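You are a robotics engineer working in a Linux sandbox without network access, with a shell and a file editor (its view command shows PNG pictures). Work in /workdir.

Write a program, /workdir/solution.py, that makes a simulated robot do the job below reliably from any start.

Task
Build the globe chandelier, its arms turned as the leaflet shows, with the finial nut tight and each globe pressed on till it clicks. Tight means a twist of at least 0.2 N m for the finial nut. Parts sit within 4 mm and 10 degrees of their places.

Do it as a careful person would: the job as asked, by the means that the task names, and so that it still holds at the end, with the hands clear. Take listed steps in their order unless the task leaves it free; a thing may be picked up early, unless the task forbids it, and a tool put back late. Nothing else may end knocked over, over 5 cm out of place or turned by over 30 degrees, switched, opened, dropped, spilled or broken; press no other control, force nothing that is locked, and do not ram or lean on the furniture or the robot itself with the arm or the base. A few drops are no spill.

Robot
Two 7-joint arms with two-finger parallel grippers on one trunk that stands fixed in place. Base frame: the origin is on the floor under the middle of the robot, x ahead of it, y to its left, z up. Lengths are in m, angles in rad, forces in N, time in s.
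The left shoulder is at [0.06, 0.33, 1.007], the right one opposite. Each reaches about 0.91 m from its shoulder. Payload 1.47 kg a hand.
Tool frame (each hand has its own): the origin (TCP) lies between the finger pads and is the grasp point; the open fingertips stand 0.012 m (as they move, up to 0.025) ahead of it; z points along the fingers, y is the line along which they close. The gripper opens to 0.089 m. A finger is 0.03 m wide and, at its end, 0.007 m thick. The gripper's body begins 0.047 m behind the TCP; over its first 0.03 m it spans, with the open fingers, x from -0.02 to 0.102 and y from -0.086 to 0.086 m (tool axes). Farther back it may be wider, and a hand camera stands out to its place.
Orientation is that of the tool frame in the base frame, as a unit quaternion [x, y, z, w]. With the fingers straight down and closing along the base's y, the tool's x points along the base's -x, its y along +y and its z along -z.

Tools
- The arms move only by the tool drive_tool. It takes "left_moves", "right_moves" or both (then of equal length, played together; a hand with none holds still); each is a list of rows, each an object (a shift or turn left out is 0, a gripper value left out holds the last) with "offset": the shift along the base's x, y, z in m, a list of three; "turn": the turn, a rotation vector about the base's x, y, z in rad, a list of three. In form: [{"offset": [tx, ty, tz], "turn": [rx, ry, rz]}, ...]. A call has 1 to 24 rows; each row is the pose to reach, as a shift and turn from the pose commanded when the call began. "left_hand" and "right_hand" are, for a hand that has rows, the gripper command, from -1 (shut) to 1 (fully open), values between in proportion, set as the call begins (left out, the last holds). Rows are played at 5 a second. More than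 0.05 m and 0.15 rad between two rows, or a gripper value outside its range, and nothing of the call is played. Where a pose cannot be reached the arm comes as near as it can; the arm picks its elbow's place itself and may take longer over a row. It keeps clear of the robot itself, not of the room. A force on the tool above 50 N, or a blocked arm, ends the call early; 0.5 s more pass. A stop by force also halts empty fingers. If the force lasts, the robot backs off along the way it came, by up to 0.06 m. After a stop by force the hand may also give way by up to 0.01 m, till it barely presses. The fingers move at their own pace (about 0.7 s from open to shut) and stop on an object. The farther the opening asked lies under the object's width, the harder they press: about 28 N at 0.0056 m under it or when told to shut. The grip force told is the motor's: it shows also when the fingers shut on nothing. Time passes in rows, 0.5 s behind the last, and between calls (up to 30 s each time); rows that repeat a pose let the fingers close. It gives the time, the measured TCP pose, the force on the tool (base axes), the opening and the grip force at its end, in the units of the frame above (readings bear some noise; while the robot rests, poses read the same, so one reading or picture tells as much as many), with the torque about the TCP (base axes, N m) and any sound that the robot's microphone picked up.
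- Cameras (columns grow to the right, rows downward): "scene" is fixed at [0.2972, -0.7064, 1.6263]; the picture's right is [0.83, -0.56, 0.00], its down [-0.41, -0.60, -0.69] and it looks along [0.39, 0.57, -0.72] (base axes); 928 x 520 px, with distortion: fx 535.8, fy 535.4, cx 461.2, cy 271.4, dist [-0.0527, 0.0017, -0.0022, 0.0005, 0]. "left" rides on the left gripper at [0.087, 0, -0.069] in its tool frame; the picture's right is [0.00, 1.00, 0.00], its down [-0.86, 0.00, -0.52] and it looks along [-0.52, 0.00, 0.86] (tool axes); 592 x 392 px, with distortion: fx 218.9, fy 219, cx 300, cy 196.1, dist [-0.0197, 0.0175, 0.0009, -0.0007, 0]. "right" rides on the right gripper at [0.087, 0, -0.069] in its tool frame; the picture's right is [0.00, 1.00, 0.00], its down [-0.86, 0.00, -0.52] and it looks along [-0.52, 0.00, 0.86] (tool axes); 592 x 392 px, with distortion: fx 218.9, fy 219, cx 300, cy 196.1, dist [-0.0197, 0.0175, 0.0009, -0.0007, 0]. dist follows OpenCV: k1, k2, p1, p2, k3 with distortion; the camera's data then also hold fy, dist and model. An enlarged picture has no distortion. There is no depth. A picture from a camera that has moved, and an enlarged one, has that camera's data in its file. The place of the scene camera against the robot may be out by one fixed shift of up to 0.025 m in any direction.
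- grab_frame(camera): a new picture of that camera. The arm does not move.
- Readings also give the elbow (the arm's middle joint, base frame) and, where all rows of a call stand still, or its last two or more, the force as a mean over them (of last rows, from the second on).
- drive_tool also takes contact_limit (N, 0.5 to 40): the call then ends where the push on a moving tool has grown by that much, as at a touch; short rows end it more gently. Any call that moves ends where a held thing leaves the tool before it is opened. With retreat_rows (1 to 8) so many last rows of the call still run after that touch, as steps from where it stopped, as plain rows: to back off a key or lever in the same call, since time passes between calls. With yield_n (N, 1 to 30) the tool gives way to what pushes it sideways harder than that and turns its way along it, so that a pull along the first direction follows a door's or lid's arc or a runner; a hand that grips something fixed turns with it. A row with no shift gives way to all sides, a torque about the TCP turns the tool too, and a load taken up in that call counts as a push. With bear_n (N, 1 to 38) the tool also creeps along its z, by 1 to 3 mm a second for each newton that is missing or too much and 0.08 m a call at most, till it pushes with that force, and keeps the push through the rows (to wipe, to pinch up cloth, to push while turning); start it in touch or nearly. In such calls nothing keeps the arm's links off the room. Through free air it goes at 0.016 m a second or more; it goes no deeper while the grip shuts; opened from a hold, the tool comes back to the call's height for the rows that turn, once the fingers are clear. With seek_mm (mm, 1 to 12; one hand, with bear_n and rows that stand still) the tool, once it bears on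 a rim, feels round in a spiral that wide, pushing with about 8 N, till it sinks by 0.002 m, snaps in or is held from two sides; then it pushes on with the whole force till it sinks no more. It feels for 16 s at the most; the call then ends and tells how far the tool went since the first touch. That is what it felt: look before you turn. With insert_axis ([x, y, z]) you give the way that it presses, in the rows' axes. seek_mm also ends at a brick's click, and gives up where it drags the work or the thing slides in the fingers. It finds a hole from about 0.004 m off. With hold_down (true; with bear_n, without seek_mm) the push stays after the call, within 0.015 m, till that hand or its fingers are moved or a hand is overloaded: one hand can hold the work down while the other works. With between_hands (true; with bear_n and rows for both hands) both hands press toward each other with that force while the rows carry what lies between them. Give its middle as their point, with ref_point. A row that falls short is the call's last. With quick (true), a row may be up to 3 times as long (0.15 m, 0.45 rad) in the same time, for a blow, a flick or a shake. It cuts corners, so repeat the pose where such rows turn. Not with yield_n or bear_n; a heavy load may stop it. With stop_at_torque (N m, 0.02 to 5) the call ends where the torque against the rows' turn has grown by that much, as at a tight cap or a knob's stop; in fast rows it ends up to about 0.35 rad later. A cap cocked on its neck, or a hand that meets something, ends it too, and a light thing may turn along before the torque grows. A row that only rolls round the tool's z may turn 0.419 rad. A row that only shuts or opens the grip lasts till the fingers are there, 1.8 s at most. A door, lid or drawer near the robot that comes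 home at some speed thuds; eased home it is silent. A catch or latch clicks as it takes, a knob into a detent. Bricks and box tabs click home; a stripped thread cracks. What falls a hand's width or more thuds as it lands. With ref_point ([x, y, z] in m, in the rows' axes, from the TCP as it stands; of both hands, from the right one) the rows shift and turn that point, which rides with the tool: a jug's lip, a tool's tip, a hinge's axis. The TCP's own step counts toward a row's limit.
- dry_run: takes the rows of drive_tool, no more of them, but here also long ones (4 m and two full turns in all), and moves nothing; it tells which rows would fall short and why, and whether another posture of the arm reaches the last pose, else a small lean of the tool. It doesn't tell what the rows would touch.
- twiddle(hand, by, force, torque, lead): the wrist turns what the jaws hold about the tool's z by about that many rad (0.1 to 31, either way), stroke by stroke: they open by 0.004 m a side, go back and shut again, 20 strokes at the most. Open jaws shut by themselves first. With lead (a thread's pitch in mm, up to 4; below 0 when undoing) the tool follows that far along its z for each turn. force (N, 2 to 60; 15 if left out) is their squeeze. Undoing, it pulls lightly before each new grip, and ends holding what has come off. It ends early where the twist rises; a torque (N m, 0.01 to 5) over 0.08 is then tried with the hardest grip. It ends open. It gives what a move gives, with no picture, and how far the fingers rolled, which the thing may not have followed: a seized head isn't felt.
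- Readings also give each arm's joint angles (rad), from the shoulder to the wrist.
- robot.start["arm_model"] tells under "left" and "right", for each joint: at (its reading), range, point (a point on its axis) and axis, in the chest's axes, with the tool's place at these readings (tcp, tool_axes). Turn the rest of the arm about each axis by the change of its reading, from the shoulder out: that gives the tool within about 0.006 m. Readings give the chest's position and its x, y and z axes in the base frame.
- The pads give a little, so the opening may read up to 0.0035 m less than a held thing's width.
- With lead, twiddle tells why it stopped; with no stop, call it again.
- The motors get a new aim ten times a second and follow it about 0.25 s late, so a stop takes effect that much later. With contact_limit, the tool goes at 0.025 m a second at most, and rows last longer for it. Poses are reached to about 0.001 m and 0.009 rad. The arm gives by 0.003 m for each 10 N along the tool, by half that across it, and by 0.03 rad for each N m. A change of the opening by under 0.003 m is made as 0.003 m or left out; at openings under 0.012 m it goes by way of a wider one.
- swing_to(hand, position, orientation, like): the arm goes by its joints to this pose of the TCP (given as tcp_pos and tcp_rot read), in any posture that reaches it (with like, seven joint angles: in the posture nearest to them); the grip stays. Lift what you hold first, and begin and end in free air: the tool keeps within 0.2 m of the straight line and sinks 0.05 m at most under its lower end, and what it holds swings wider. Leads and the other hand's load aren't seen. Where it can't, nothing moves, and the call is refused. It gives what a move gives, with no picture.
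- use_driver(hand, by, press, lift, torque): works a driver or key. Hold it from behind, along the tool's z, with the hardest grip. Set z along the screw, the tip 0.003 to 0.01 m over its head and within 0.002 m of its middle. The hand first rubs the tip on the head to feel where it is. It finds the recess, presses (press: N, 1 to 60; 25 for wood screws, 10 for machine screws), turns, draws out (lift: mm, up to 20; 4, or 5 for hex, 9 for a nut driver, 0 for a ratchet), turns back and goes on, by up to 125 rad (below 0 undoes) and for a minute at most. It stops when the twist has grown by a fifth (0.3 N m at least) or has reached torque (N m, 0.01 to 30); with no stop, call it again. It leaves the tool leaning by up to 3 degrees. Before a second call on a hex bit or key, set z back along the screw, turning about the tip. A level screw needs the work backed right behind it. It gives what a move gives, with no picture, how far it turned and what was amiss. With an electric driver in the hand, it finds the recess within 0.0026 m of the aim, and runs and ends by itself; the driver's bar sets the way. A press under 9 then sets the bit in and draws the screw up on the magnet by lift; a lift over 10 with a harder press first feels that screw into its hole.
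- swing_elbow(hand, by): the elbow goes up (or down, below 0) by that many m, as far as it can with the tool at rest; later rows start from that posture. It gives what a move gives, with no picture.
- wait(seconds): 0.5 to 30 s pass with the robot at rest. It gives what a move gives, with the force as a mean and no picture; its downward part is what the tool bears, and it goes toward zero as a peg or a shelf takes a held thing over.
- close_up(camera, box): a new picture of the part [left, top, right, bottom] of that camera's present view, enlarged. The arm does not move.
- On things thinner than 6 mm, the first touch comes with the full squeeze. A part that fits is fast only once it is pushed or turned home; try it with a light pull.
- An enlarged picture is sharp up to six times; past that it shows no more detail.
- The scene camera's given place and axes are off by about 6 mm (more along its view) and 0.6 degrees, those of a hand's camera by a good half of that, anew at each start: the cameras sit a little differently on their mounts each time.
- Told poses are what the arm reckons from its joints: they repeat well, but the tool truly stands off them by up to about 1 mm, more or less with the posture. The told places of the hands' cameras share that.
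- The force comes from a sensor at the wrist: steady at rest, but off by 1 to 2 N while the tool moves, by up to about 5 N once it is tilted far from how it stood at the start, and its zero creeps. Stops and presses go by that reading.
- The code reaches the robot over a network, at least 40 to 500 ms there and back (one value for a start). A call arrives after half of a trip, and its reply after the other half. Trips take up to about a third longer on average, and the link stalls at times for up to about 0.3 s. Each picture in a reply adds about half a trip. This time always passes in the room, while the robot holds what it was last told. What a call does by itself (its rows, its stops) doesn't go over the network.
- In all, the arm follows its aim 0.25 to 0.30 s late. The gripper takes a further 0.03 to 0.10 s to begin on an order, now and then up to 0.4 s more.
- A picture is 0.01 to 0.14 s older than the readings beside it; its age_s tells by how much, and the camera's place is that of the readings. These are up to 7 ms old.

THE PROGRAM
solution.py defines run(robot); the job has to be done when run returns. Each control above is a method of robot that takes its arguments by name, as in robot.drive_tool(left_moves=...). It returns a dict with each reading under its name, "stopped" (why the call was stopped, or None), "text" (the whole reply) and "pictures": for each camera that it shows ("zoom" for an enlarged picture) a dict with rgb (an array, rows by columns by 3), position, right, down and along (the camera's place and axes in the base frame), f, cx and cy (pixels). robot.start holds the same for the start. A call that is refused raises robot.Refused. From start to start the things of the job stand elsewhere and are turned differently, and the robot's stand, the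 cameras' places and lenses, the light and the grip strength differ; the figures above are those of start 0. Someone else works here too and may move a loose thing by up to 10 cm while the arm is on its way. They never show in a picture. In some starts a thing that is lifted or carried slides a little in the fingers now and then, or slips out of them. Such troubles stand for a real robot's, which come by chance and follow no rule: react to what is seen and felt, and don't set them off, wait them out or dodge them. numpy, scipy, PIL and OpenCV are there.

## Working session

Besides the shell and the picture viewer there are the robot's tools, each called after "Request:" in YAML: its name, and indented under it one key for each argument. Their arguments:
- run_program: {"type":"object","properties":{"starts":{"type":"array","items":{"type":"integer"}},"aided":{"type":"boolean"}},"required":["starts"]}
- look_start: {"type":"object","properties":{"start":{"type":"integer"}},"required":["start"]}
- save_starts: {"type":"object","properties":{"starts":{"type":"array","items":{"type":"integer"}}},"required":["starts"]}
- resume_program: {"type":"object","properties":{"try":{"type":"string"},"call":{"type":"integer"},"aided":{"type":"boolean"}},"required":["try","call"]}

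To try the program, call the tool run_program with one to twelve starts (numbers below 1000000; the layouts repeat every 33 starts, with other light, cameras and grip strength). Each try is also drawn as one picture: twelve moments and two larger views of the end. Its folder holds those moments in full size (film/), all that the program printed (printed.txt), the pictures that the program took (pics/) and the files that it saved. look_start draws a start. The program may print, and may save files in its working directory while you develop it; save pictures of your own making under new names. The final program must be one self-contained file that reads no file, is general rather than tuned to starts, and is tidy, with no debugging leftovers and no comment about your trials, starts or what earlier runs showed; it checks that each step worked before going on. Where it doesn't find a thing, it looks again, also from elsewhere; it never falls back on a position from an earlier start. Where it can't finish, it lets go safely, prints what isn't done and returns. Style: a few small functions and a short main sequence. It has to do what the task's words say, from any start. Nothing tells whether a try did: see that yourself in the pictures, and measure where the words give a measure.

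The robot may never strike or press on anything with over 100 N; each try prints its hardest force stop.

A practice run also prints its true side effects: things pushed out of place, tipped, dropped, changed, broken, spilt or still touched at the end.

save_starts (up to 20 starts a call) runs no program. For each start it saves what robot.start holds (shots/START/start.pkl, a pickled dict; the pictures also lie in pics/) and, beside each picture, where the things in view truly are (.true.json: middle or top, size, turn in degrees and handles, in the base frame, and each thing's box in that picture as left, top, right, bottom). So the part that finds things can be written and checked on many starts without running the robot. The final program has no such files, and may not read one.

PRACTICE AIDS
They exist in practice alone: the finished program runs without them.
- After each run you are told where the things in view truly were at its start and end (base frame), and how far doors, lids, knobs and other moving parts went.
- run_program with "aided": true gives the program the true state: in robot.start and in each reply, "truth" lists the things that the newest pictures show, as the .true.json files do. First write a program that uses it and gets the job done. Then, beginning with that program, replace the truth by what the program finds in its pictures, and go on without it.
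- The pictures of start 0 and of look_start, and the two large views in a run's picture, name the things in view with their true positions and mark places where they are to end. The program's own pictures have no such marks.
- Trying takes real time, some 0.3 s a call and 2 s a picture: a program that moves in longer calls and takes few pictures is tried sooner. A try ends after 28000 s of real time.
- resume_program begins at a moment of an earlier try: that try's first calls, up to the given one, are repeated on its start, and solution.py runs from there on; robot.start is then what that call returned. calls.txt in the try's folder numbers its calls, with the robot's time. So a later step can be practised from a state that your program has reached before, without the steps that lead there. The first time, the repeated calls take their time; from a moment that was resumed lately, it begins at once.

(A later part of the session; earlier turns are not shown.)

```bash
cd /workdir; wc -l src/*.py; ls runs | tail -20
```

```text
  138 src/a_parts.py
  211 src/b_vision.py
  177 src/c_hand.py
  459 src/d_steps.py
  985 total
019_start48
019_start49
019_start50
019_start51
019_start52
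019_start67
020_start0
020_start1
020_start11
020_start17
020_start4
020_start7
020_start8
020_start9
021_start66
021_start76
021_start78
021_start79
021_start80
021_start84
```

```bash
cd /workdir; cat src/a_parts.py src/b_vision.py
```

```text
"""Build the globe chandelier as its leaflet shows.

Order: stem, long arm, sleeve, medium arm (+60 degrees seen from above), sleeve,
short arm (+120 degrees), finial nut, six globes.  Parts are found by colour in the
hand cameras and measured by fitting their outlines to the edges in enlarged pictures.
Poses are 4 x 4 matrices in the base frame; a part's origin is the middle of its foot.
"""
import itertools
from contextlib import suppress
from dataclasses import dataclass, replace

import cv2
import numpy as np
from numpy.linalg import inv, norm
from scipy.spatial import KDTree
from scipy.spatial.transform import Rotation

TABLE = 0.74                        # height of the table top
UP = np.array([0.0, 0.0, 1.0])
DEG = np.pi / 180


class Trouble(Exception):
    """A step did not work out."""


# ---------------------------------------------------------------- poses

def heading(angle):
    return np.array([np.cos(angle), np.sin(angle), 0.0])


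def bearing(vector):
    return np.arctan2(vector[1], vector[0])


def wrap(angle, period=2 * np.pi):
    return (angle + period / 2) % period - period / 2


def turn(vector):
    return cv2.Rodrigues(np.array(vector, float))[0]


def pose(position=(0, 0, 0), rotation=(0, 0, 0)):
    place = np.eye(4)
    place[:3, :3], place[:3, 3] = turn(rotation), position
    return place


def moved(points, place):
    return np.asarray(points) @ place[:3, :3].T + place[:3, 3]


def raised(place, height):
    return pose(height * UP) @ place


# ---------------------------------------------------------------- the parts
# A shape is a list of convex pieces, each a set of points in m.

def lathe(profile, x=0.0, sides=48, phase=0.0):
    """A turned piece; the profile lists (radius, height) in mm."""
    angles = phase + np.arange(sides) * 2 * np.pi / sides
    return np.array([(r * heading(a) + z * UP) / 1000 + (x, 0, 0) for r, z in profile for a in angles])


def hexagon(profile):
    """Like lathe, for (width across flats, height); two flats face along x."""
    return lathe([(w / np.sqrt(3), z) for w, z in profile], sides=6, phase=30 * DEG)


def block(*coordinates):
    return np.array(list(itertools.product(*coordinates)), float)


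def socket_shape(x=0.0):
    return [lathe([(14, 0), (14, 23.4)], x), lathe([(14, 23.4), (13.4, 24)], x),
            lathe([(7, 24), (7, 38), (5, 41)], x), lathe([(5, 41)], x)]


def hub_shape():
    return [lathe([(16, 0), (16, 20)]), lathe([(16, 20)]), hexagon([(14.4, 20)])]


def stem_shape(covered=60):
    """The stem, its hexagonal shaft showing from that height (mm) up."""
    shaft = hexagon([(14, min(covered, 174)), (14, 175)]).reshape(2, 6, 3)
    flats = [shaft[:, [k, k - 1]].reshape(4, 3) for k in range(6)]
    tip = [hexagon([(14, 175), (10.1, 179)]), lathe([(3.9, 179), (3.9, 188.3), (3, 190)]), lathe([(3, 190)])]
    foot = [lathe([(78, 0), (78, 18), (76.6, 19.8)], sides=120),
            lathe([(16.2, 27), (11.8, 33), (11.8, 60)]), lathe([(11.8, 60)])]
    return foot + (flats + tip if covered < 190 else [])


@dataclass(eq=False)
class Part:
    name: str
    colour: str
    shape: list
    marks: list             # (x, z, radius) of the details that are looked at enlarged
    radius: float           # of the body, or of an arm's bar
    height: float
    grip: tuple = (0, 0)    # x and z of the TCP when the part is held
    opening: float = 0.05   # of the fingers as they hover over it or let it go
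    entry: float = 0.028    # how far it must sink from 5 mm above its peg to be on it
    stroke: float = 1.0     # how far at the most the hand can take it down from there
    reach: float = 0.0      # from an arm's hub to its sockets
    play: tuple = (0, 0)    # how far its height and yaw may lie off a first guess


def brass_arm(name, reach, grip):
    bar = [block(np.linspace(-reach, reach, 15), (-0.006, 0.006), zs) for zs in ((0.0007, 0.0113), (0.0113,))]
    return Part(name, "brass", bar + hub_shape() + socket_shape(-reach) + socket_shape(reach),
                [(0, 0.012, 0.024), (-reach, 0.02, 0.028)], 0.006, 0.02, (-grip, 0.0275), 0.036,
                reach=reach, play=(0, 4 * DEG))


STEM = Part("stem", "brass", stem_shape(), [(0, 0.178, 0.02), (0, 0.02, 0.085)], 0.078, 0.03, play=(0, 30 * DEG))
LONG = brass_arm("long arm", 0.15, 0.08)
MEDIUM = brass_arm("medium arm", 0.115, 0.06)
SHORT = brass_arm("short arm", 0.08, 0.042)
SLEEVE = Part("sleeve", "black", [lathe([(12, 0), (12, 30)]), lathe([(12, 30)]), lathe([(8.4, 30)])],
              [(0, 0.015, 0.026)], 0.012, 0.03, (0, 0.035), stroke=0.082)
NUT = Part("finial nut", "brass", [lathe([(13.4, 0), (13.4, 17)]), lathe([(13.4, 17), (8.9, 23.1), (0, 26)])],
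           [(0, 0.013, 0.025)], 0.0134, 0.026, (0, 0.029), entry=0.0, stroke=0.011)
GLOBE = Part("globe", "white", [lathe([(27.05 * np.cos(a), 24.2 + 27.05 * np.sin(a))
                                      for a in np.arange(-66, 91, 6) * DEG], sides=60)],
             [(0, 0.024, 0.037)], 0.0265, 0.051, (0, 0.03), 0.066, entry=0.008, play=(0.012, 0))
SOCKET = Part("socket", "brass", socket_shape(), [(0, 0.02, 0.033)], 0.014, 0.024)

# The leaflet's steps: each part with its seat in the stem's frame.  A globe's x points at the stem.
STACK = [(part, pose(height * UP, (180 + angle) * DEG * UP)) for part, height, angle in (
    (LONG, 0.06, 0), (SLEEVE, 0.08, 0), (MEDIUM, 0.11, 60), (SLEEVE, 0.13, 0), (SHORT, 0.16, 120), (NUT, 0.18, 0))]
GLOBES = [(GLOBE, seat @ pose(rotation=side * UP) @ pose((-arm.reach, 0, SOCKET.height)))
          for arm, seat in STACK if arm.reach for side in (0, np.pi)]


# ---------------------------------------------------------------- pictures

def finger_shape(gap):
    """Rough outline of what the gripper hides from its own camera, in the tool frame."""
    tip, half = 0.025 - 0.013 * (gap / 0.089) ** 3, gap / 2
    pieces = [block((-0.02, 0.022), (-0.06, 0.06), (-0.06, -0.046))]
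    for side in (-1, 1):
        pad = block((-0.015, 0.015), (half, half + 0.008), (tip, tip - 0.04))
        back = block((-0.015, 0.015), (half + 0.004, half + 0.014), (tip - 0.017, tip - 0.04))
        link = np.vstack([block((-0.017, 0.017), (half + 0.006, half + 0.022), (tip - 0.036,)),
                          block((-0.017, 0.017), (0.014, 0.05 + half * 0.6), (-0.055,))])
        pieces += [piece * (1, side, 1) for piece in (pad, back, link)]
    return pieces


def fill(mask, pixels):
    corners = np.clip(pixels, -1e5, 1e5).round().astype(np.int32)
    cv2.fillConvexPoly(mask, cv2.convexHull(corners), 1)


class View:
    """One picture.  `fix` puts the camera's told place right: a shift and a turn in its own axes."""

    def __init__(self, picture, fix, blind=()):
        self.picture, self.rgb, self.fix, self.tensors = picture, picture["rgb"], fix, {}
        self.axes = np.array([picture[k] for k in ("right", "down", "along")], float)
        self.hidden = np.zeros(self.rgb.shape[:2], np.uint8)
        for piece in blind:
            fill(self.hidden, self.pixels(piece))
        self.hidden = cv2.dilate(self.hidden, np.ones((5, 5), np.uint8))

    def pixels(self, points, refix=np.zeros(6)):
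        pic, fix = self.picture, self.fix + refix
        p = ((points - pic["position"]) @ self.axes.T - fix[:3]) @ turn(fix[3:])
        depth = np.maximum(p[..., 2], 0.005)
        x, y = p[..., 0] / depth, p[..., 1] / depth
        k1, k2, p1, p2, _ = pic.get("dist", np.zeros(5))
        r2 = np.minimum(x * x + y * y, 4.0)
        k = 1 + k1 * r2 + k2 * r2 * r2
        x, y = (x * k + 2 * p1 * x * y + p2 * (r2 + 2 * x * x),
                y * k + 2 * p2 * x * y + p1 * (r2 + 2 * y * y))
        return np.stack([x * pic["f"] + pic["cx"], y * pic.get("fy", pic["f"]) + pic["cy"]], -1)

    def edge_strength(self, pixels, normals, blur):
        """How strong an edge lies across each normal at these pixels, from 0 to 1."""
        if blur not in self.tensors:
            soft = cv2.GaussianBlur(np.sqrt(self.rgb.astype(np.float32) + 8), (0, 0), blur)
            gy, gx = np.gradient(soft * np.hypot(blur, 1), axis=(0, 1))
            self.tensors[blur] = np.dstack([(a * b).sum(2) for a, b in ((gx, gx), (gx, gy), (gy, gy))])
        tensor = cv2.remap(self.tensors[blur], pixels.astype(np.float32), None, cv2.INTER_LINEAR)
        (xx, xy, yy), (nx, ny) = tensor.transpose(2, 0, 1), normals.T
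        across = np.maximum(xx * nx * nx + 2 * xy * nx * ny + yy * ny * ny, 0)
        strength = np.maximum(np.sqrt(across) - np.sqrt(np.maximum(xx + yy - across, 0)), 0)
        return strength / (strength + 0.25)


# ---------------------------------------------------------------- fitting outlines to edges
# A fit varies x: the part's shift and turn in its own axes, then a change of the camera's fix.

MATCH = 0.45        # share of an outline that must lie on edges for the part to count as seen


def outline(view, shape, place, refix):
    """Points (part frame) on the visible outlines of a shape, and their normals in the picture."""
    eye = moved(view.picture["position"], inv(place))
    hidden, points, normals = view.hidden.copy(), [], []
    height, width = hidden.shape
    for piece in sorted(shape[::-1], key=lambda p: (-round(p[:, 2].max(), 5), round(norm(p.mean(0) - eye), 5))):
        pixels = view.pixels(moved(piece, place), refix)
        ring = cv2.convexHull(pixels.astype(np.float32), returnPoints=False)[:, 0]
        ring = np.append(ring, ring[0])
        steps = np.diff(pixels[ring], axis=0)
        run = np.append(0, np.cumsum(norm(steps, axis=1) + 1e-9))
        at = np.linspace(0, run[-1], int(np.clip(run[-1] / 5, 8, 800)) + 2)[1:-1]
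        side = np.searchsorted(run, at) - 1
        spots = np.stack([np.interp(at, run, piece[ring, k]) for k in range(3)], 1)
        u, v = view.pixels(moved(spots, place), refix).round().astype(int).T
        seen = (u > 3) & (v > 3) & (u < width - 4) & (v < height - 4)
        seen[seen] = hidden[v[seen], u[seen]] == 0
        points.append(spots[seen])
        normals.append((steps[side] @ [[0, -1], [1, 0]] / np.diff(run)[side, None])[seen])
        fill(hidden, pixels[ring])
    return np.vstack(points), np.vstack(normals)


def traced(view, shape, place, x):
    """The outline's pixels for x, their normals, and their slopes by x."""
    points, normals = outline(view, shape, place @ pose(x[:3], x[3:6]), x[6:])
    here, *near = [view.pixels(moved(points, place @ pose(y[:3], y[3:6])), y[6:])
                   for y in x + np.vstack([np.zeros(12), np.eye(12) * 1e-5])]
    return here, normals, (np.stack(near, -1) - here[..., None]) / 1e-5


def search(views, shape, place, span):
    """The x that matches best on a grid reaching `span` each way (three ways at the most)."""
    x, span = np.zeros(12), np.pad(np.array(span, float), (0, 12 - len(span)))
    for span in (span, span / 4):
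        grid = block(*[np.linspace(-s, s, 17 if s else 1) for s in span])
        score = np.zeros(len(grid))
        for view in views:
            here, normals, slopes = (a[::2] for a in traced(view, shape, place, x))
            if len(here):
                blur = np.clip(round(norm(slopes * span / 8, axis=1).mean(0).max() * 0.6), 1, 6)
                shifted = here + (slopes @ grid.T).transpose(2, 0, 1)
                score += view.edge_strength(shifted, normals, float(blur)).sum(1)
        x = x + grid[score.argmax()]
    return x


def refine(views, shape, place, x, spread, widths=(5, 3, 2, 1.5, 1.5)):
    """Pull the outline onto the nearest edges; `spread` is how far x is expected to lie from 0.

    Returns x and, for each view, the share of the outline that lies on an edge.
    """
    offsets = np.arange(-4, 4.01, 0.1)[:, None]
    prior = np.diag((np.pad(np.array(spread, float), (0, 12 - len(spread))) + 1e-6) ** -2)
    for width in widths:
        rows, misses, weights = [], [], []
        for view in views:
            here, normals, slopes = traced(view, shape, place, x)
            if len(here) > 30:
                strength = view.edge_strength(here + width * offsets[..., None] * normals, normals, 1.2)
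                peak = (strength > np.roll(strength, 1, 0)) & (strength >= np.roll(strength, -1, 0))
                best = (strength * peak * np.exp(-0.5 * (offsets / 1.5) ** 2)).argmax(0)
                rows.append(np.einsum("ni,nik->nk", normals, slopes))
                misses.append(width * offsets[best, 0])
                weights.append(strength[best, np.arange(len(best))])
        if not rows:
            return x, [0.0]
        ends = np.cumsum([len(row) for row in rows[:-1]], dtype=int)
        rows, misses, weights = np.vstack(rows), np.concatenate(misses), np.concatenate(weights)
        step = np.zeros(12)
        for _ in range(6):
            w = 0.15 * (weights / (1 + ((misses - rows @ step) / (0.7 * width)) ** 2)) ** 2
            step = np.linalg.solve(rows.T @ (rows * w[:, None]) + prior, rows.T @ (w * misses) - prior @ x)
        x = x + step
    on_edge = (np.abs(misses - rows @ step) < 4) & (weights > 0.4)
    return x, [share.mean() for share in np.split(on_edge, ends)]


def fit(views, shape, place, span, spread):
    """The pose near `place` at which the shape matches the pictures, and how well (0 to 1)."""
    x, matches = refine(views, shape, place, search(views, shape, place, span), spread)
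    return place @ pose(x[:3], x[3:6]), min(matches)


# ---------------------------------------------------------------- spotting parts by colour

CELL = 0.002
PLAN = block(np.arange(0.40, 1.0, CELL), np.arange(-0.7, 0.7, CELL), (TABLE,)).reshape(-1, 700, 3)


def on_plan(view, image, height):
    """An image of the view's size, as it falls on the cells of PLAN at this height over the table."""
    return cv2.remap(image, view.pixels(PLAN + height * UP).astype(np.float32), None, cv2.INTER_LINEAR)


def colour_plan(view, part):
    """Two maps over PLAN: where the part's colour shows, and the bare ground that it may stand on."""
    seen = on_plan(view, 1 - view.hidden, part.height / 2) > 0
    rgb = on_plan(view, cv2.GaussianBlur(view.rgb, (0, 0), 0.7), part.height / 2) + 4.0
    ratio = np.log(rgb / np.median(rgb[seen & (np.abs(PLAN[..., 0] - 0.66) < 0.15)], axis=0))
    warmth, light = ratio[..., 0] - ratio[..., 2], ratio.mean(-1)
    coloured = {"brass": warmth > 0.5, "black": (light < -0.6) & (warmth < 0.35),
                "white": (light > 0.45) & (warmth < 0.3)}[part.colour]
    table = (np.abs(ratio[..., 0] - ratio[..., 1]) < 0.13) & (np.abs(light) < 0.6)
    ground = (table | (part is GLOBE)) & ~coloured
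    return (coloured & seen).astype(np.float32), (ground & seen).astype(np.float32)


def footprint(part, yaw):
    """Two masks about a part's middle: the cells that it covers, and a band round it."""
    half = round((part.reach + part.radius + 0.05) / CELL)
    cells = np.dstack(np.mgrid[-half:half + 1, -half:half + 1]) * CELL @ turn(yaw * UP)[:2, :2]
    x, y = np.abs(cells).transpose(2, 0, 1)
    distance = np.hypot(np.maximum(x - part.reach, 0), y) - part.radius
    if not part.reach:
        return distance < 0, np.abs(distance - 0.02) < 0.008
    knobs = np.minimum(np.hypot(x, y), np.hypot(x - part.reach, y)) - 0.014
    return np.minimum(distance, knobs) < 0, (np.abs(distance - 0.028) < 0.008) & (x > part.reach)


def spot(view, part):
    """Poses at which the colours in a picture suggest the part, the likeliest first."""
    coloured, ground = colour_plan(view, part)
    yaws = np.arange(-90, 90, 3) * DEG if part.reach else [0.0]
    scores = []
    for yaw in yaws:
        body, band = (mask.astype(np.float32) / mask.sum() for mask in footprint(part, yaw))
        scores.append(cv2.filter2D(coloured, -1, body) * cv2.filter2D(ground, -1, band))
    turned, score = np.argmax(scores, 0), cv2.GaussianBlur(np.max(scores, 0), (0, 0), 1 if part.reach else 3)
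    peaks = np.argwhere((score >= cv2.dilate(score, np.ones((21, 21)))) & (score > max(0.2, score.max() / 2)))
    peaks = sorted(map(tuple, peaks), key=lambda cell: -score[cell])[:6]
    return [pose(PLAN[cell], yaws[turned[cell]] * UP) for cell in peaks]


def room_plan(view, part, place):
    """Map over PLAN of the distance to the nearest thing other than the part itself."""
    own = np.zeros_like(view.hidden)
    for piece in part.shape:
        fill(own, view.pixels(moved(piece, place)))
    own = cv2.dilate(on_plan(view, own, part.height / 2), np.ones((7, 7)))
    free = cv2.medianBlur(own | (colour_plan(view, part)[1] > 0), 5)
    return cv2.distanceTransform(free, cv2.DIST_L2, 5) * CELL


def room_at(room, points):
    cells = np.clip(((points - PLAN[0, 0]) / CELL)[..., :2].round().astype(int), 0, np.array(room.shape) - 1)
    return room[cells[..., 0], cells[..., 1]]
```

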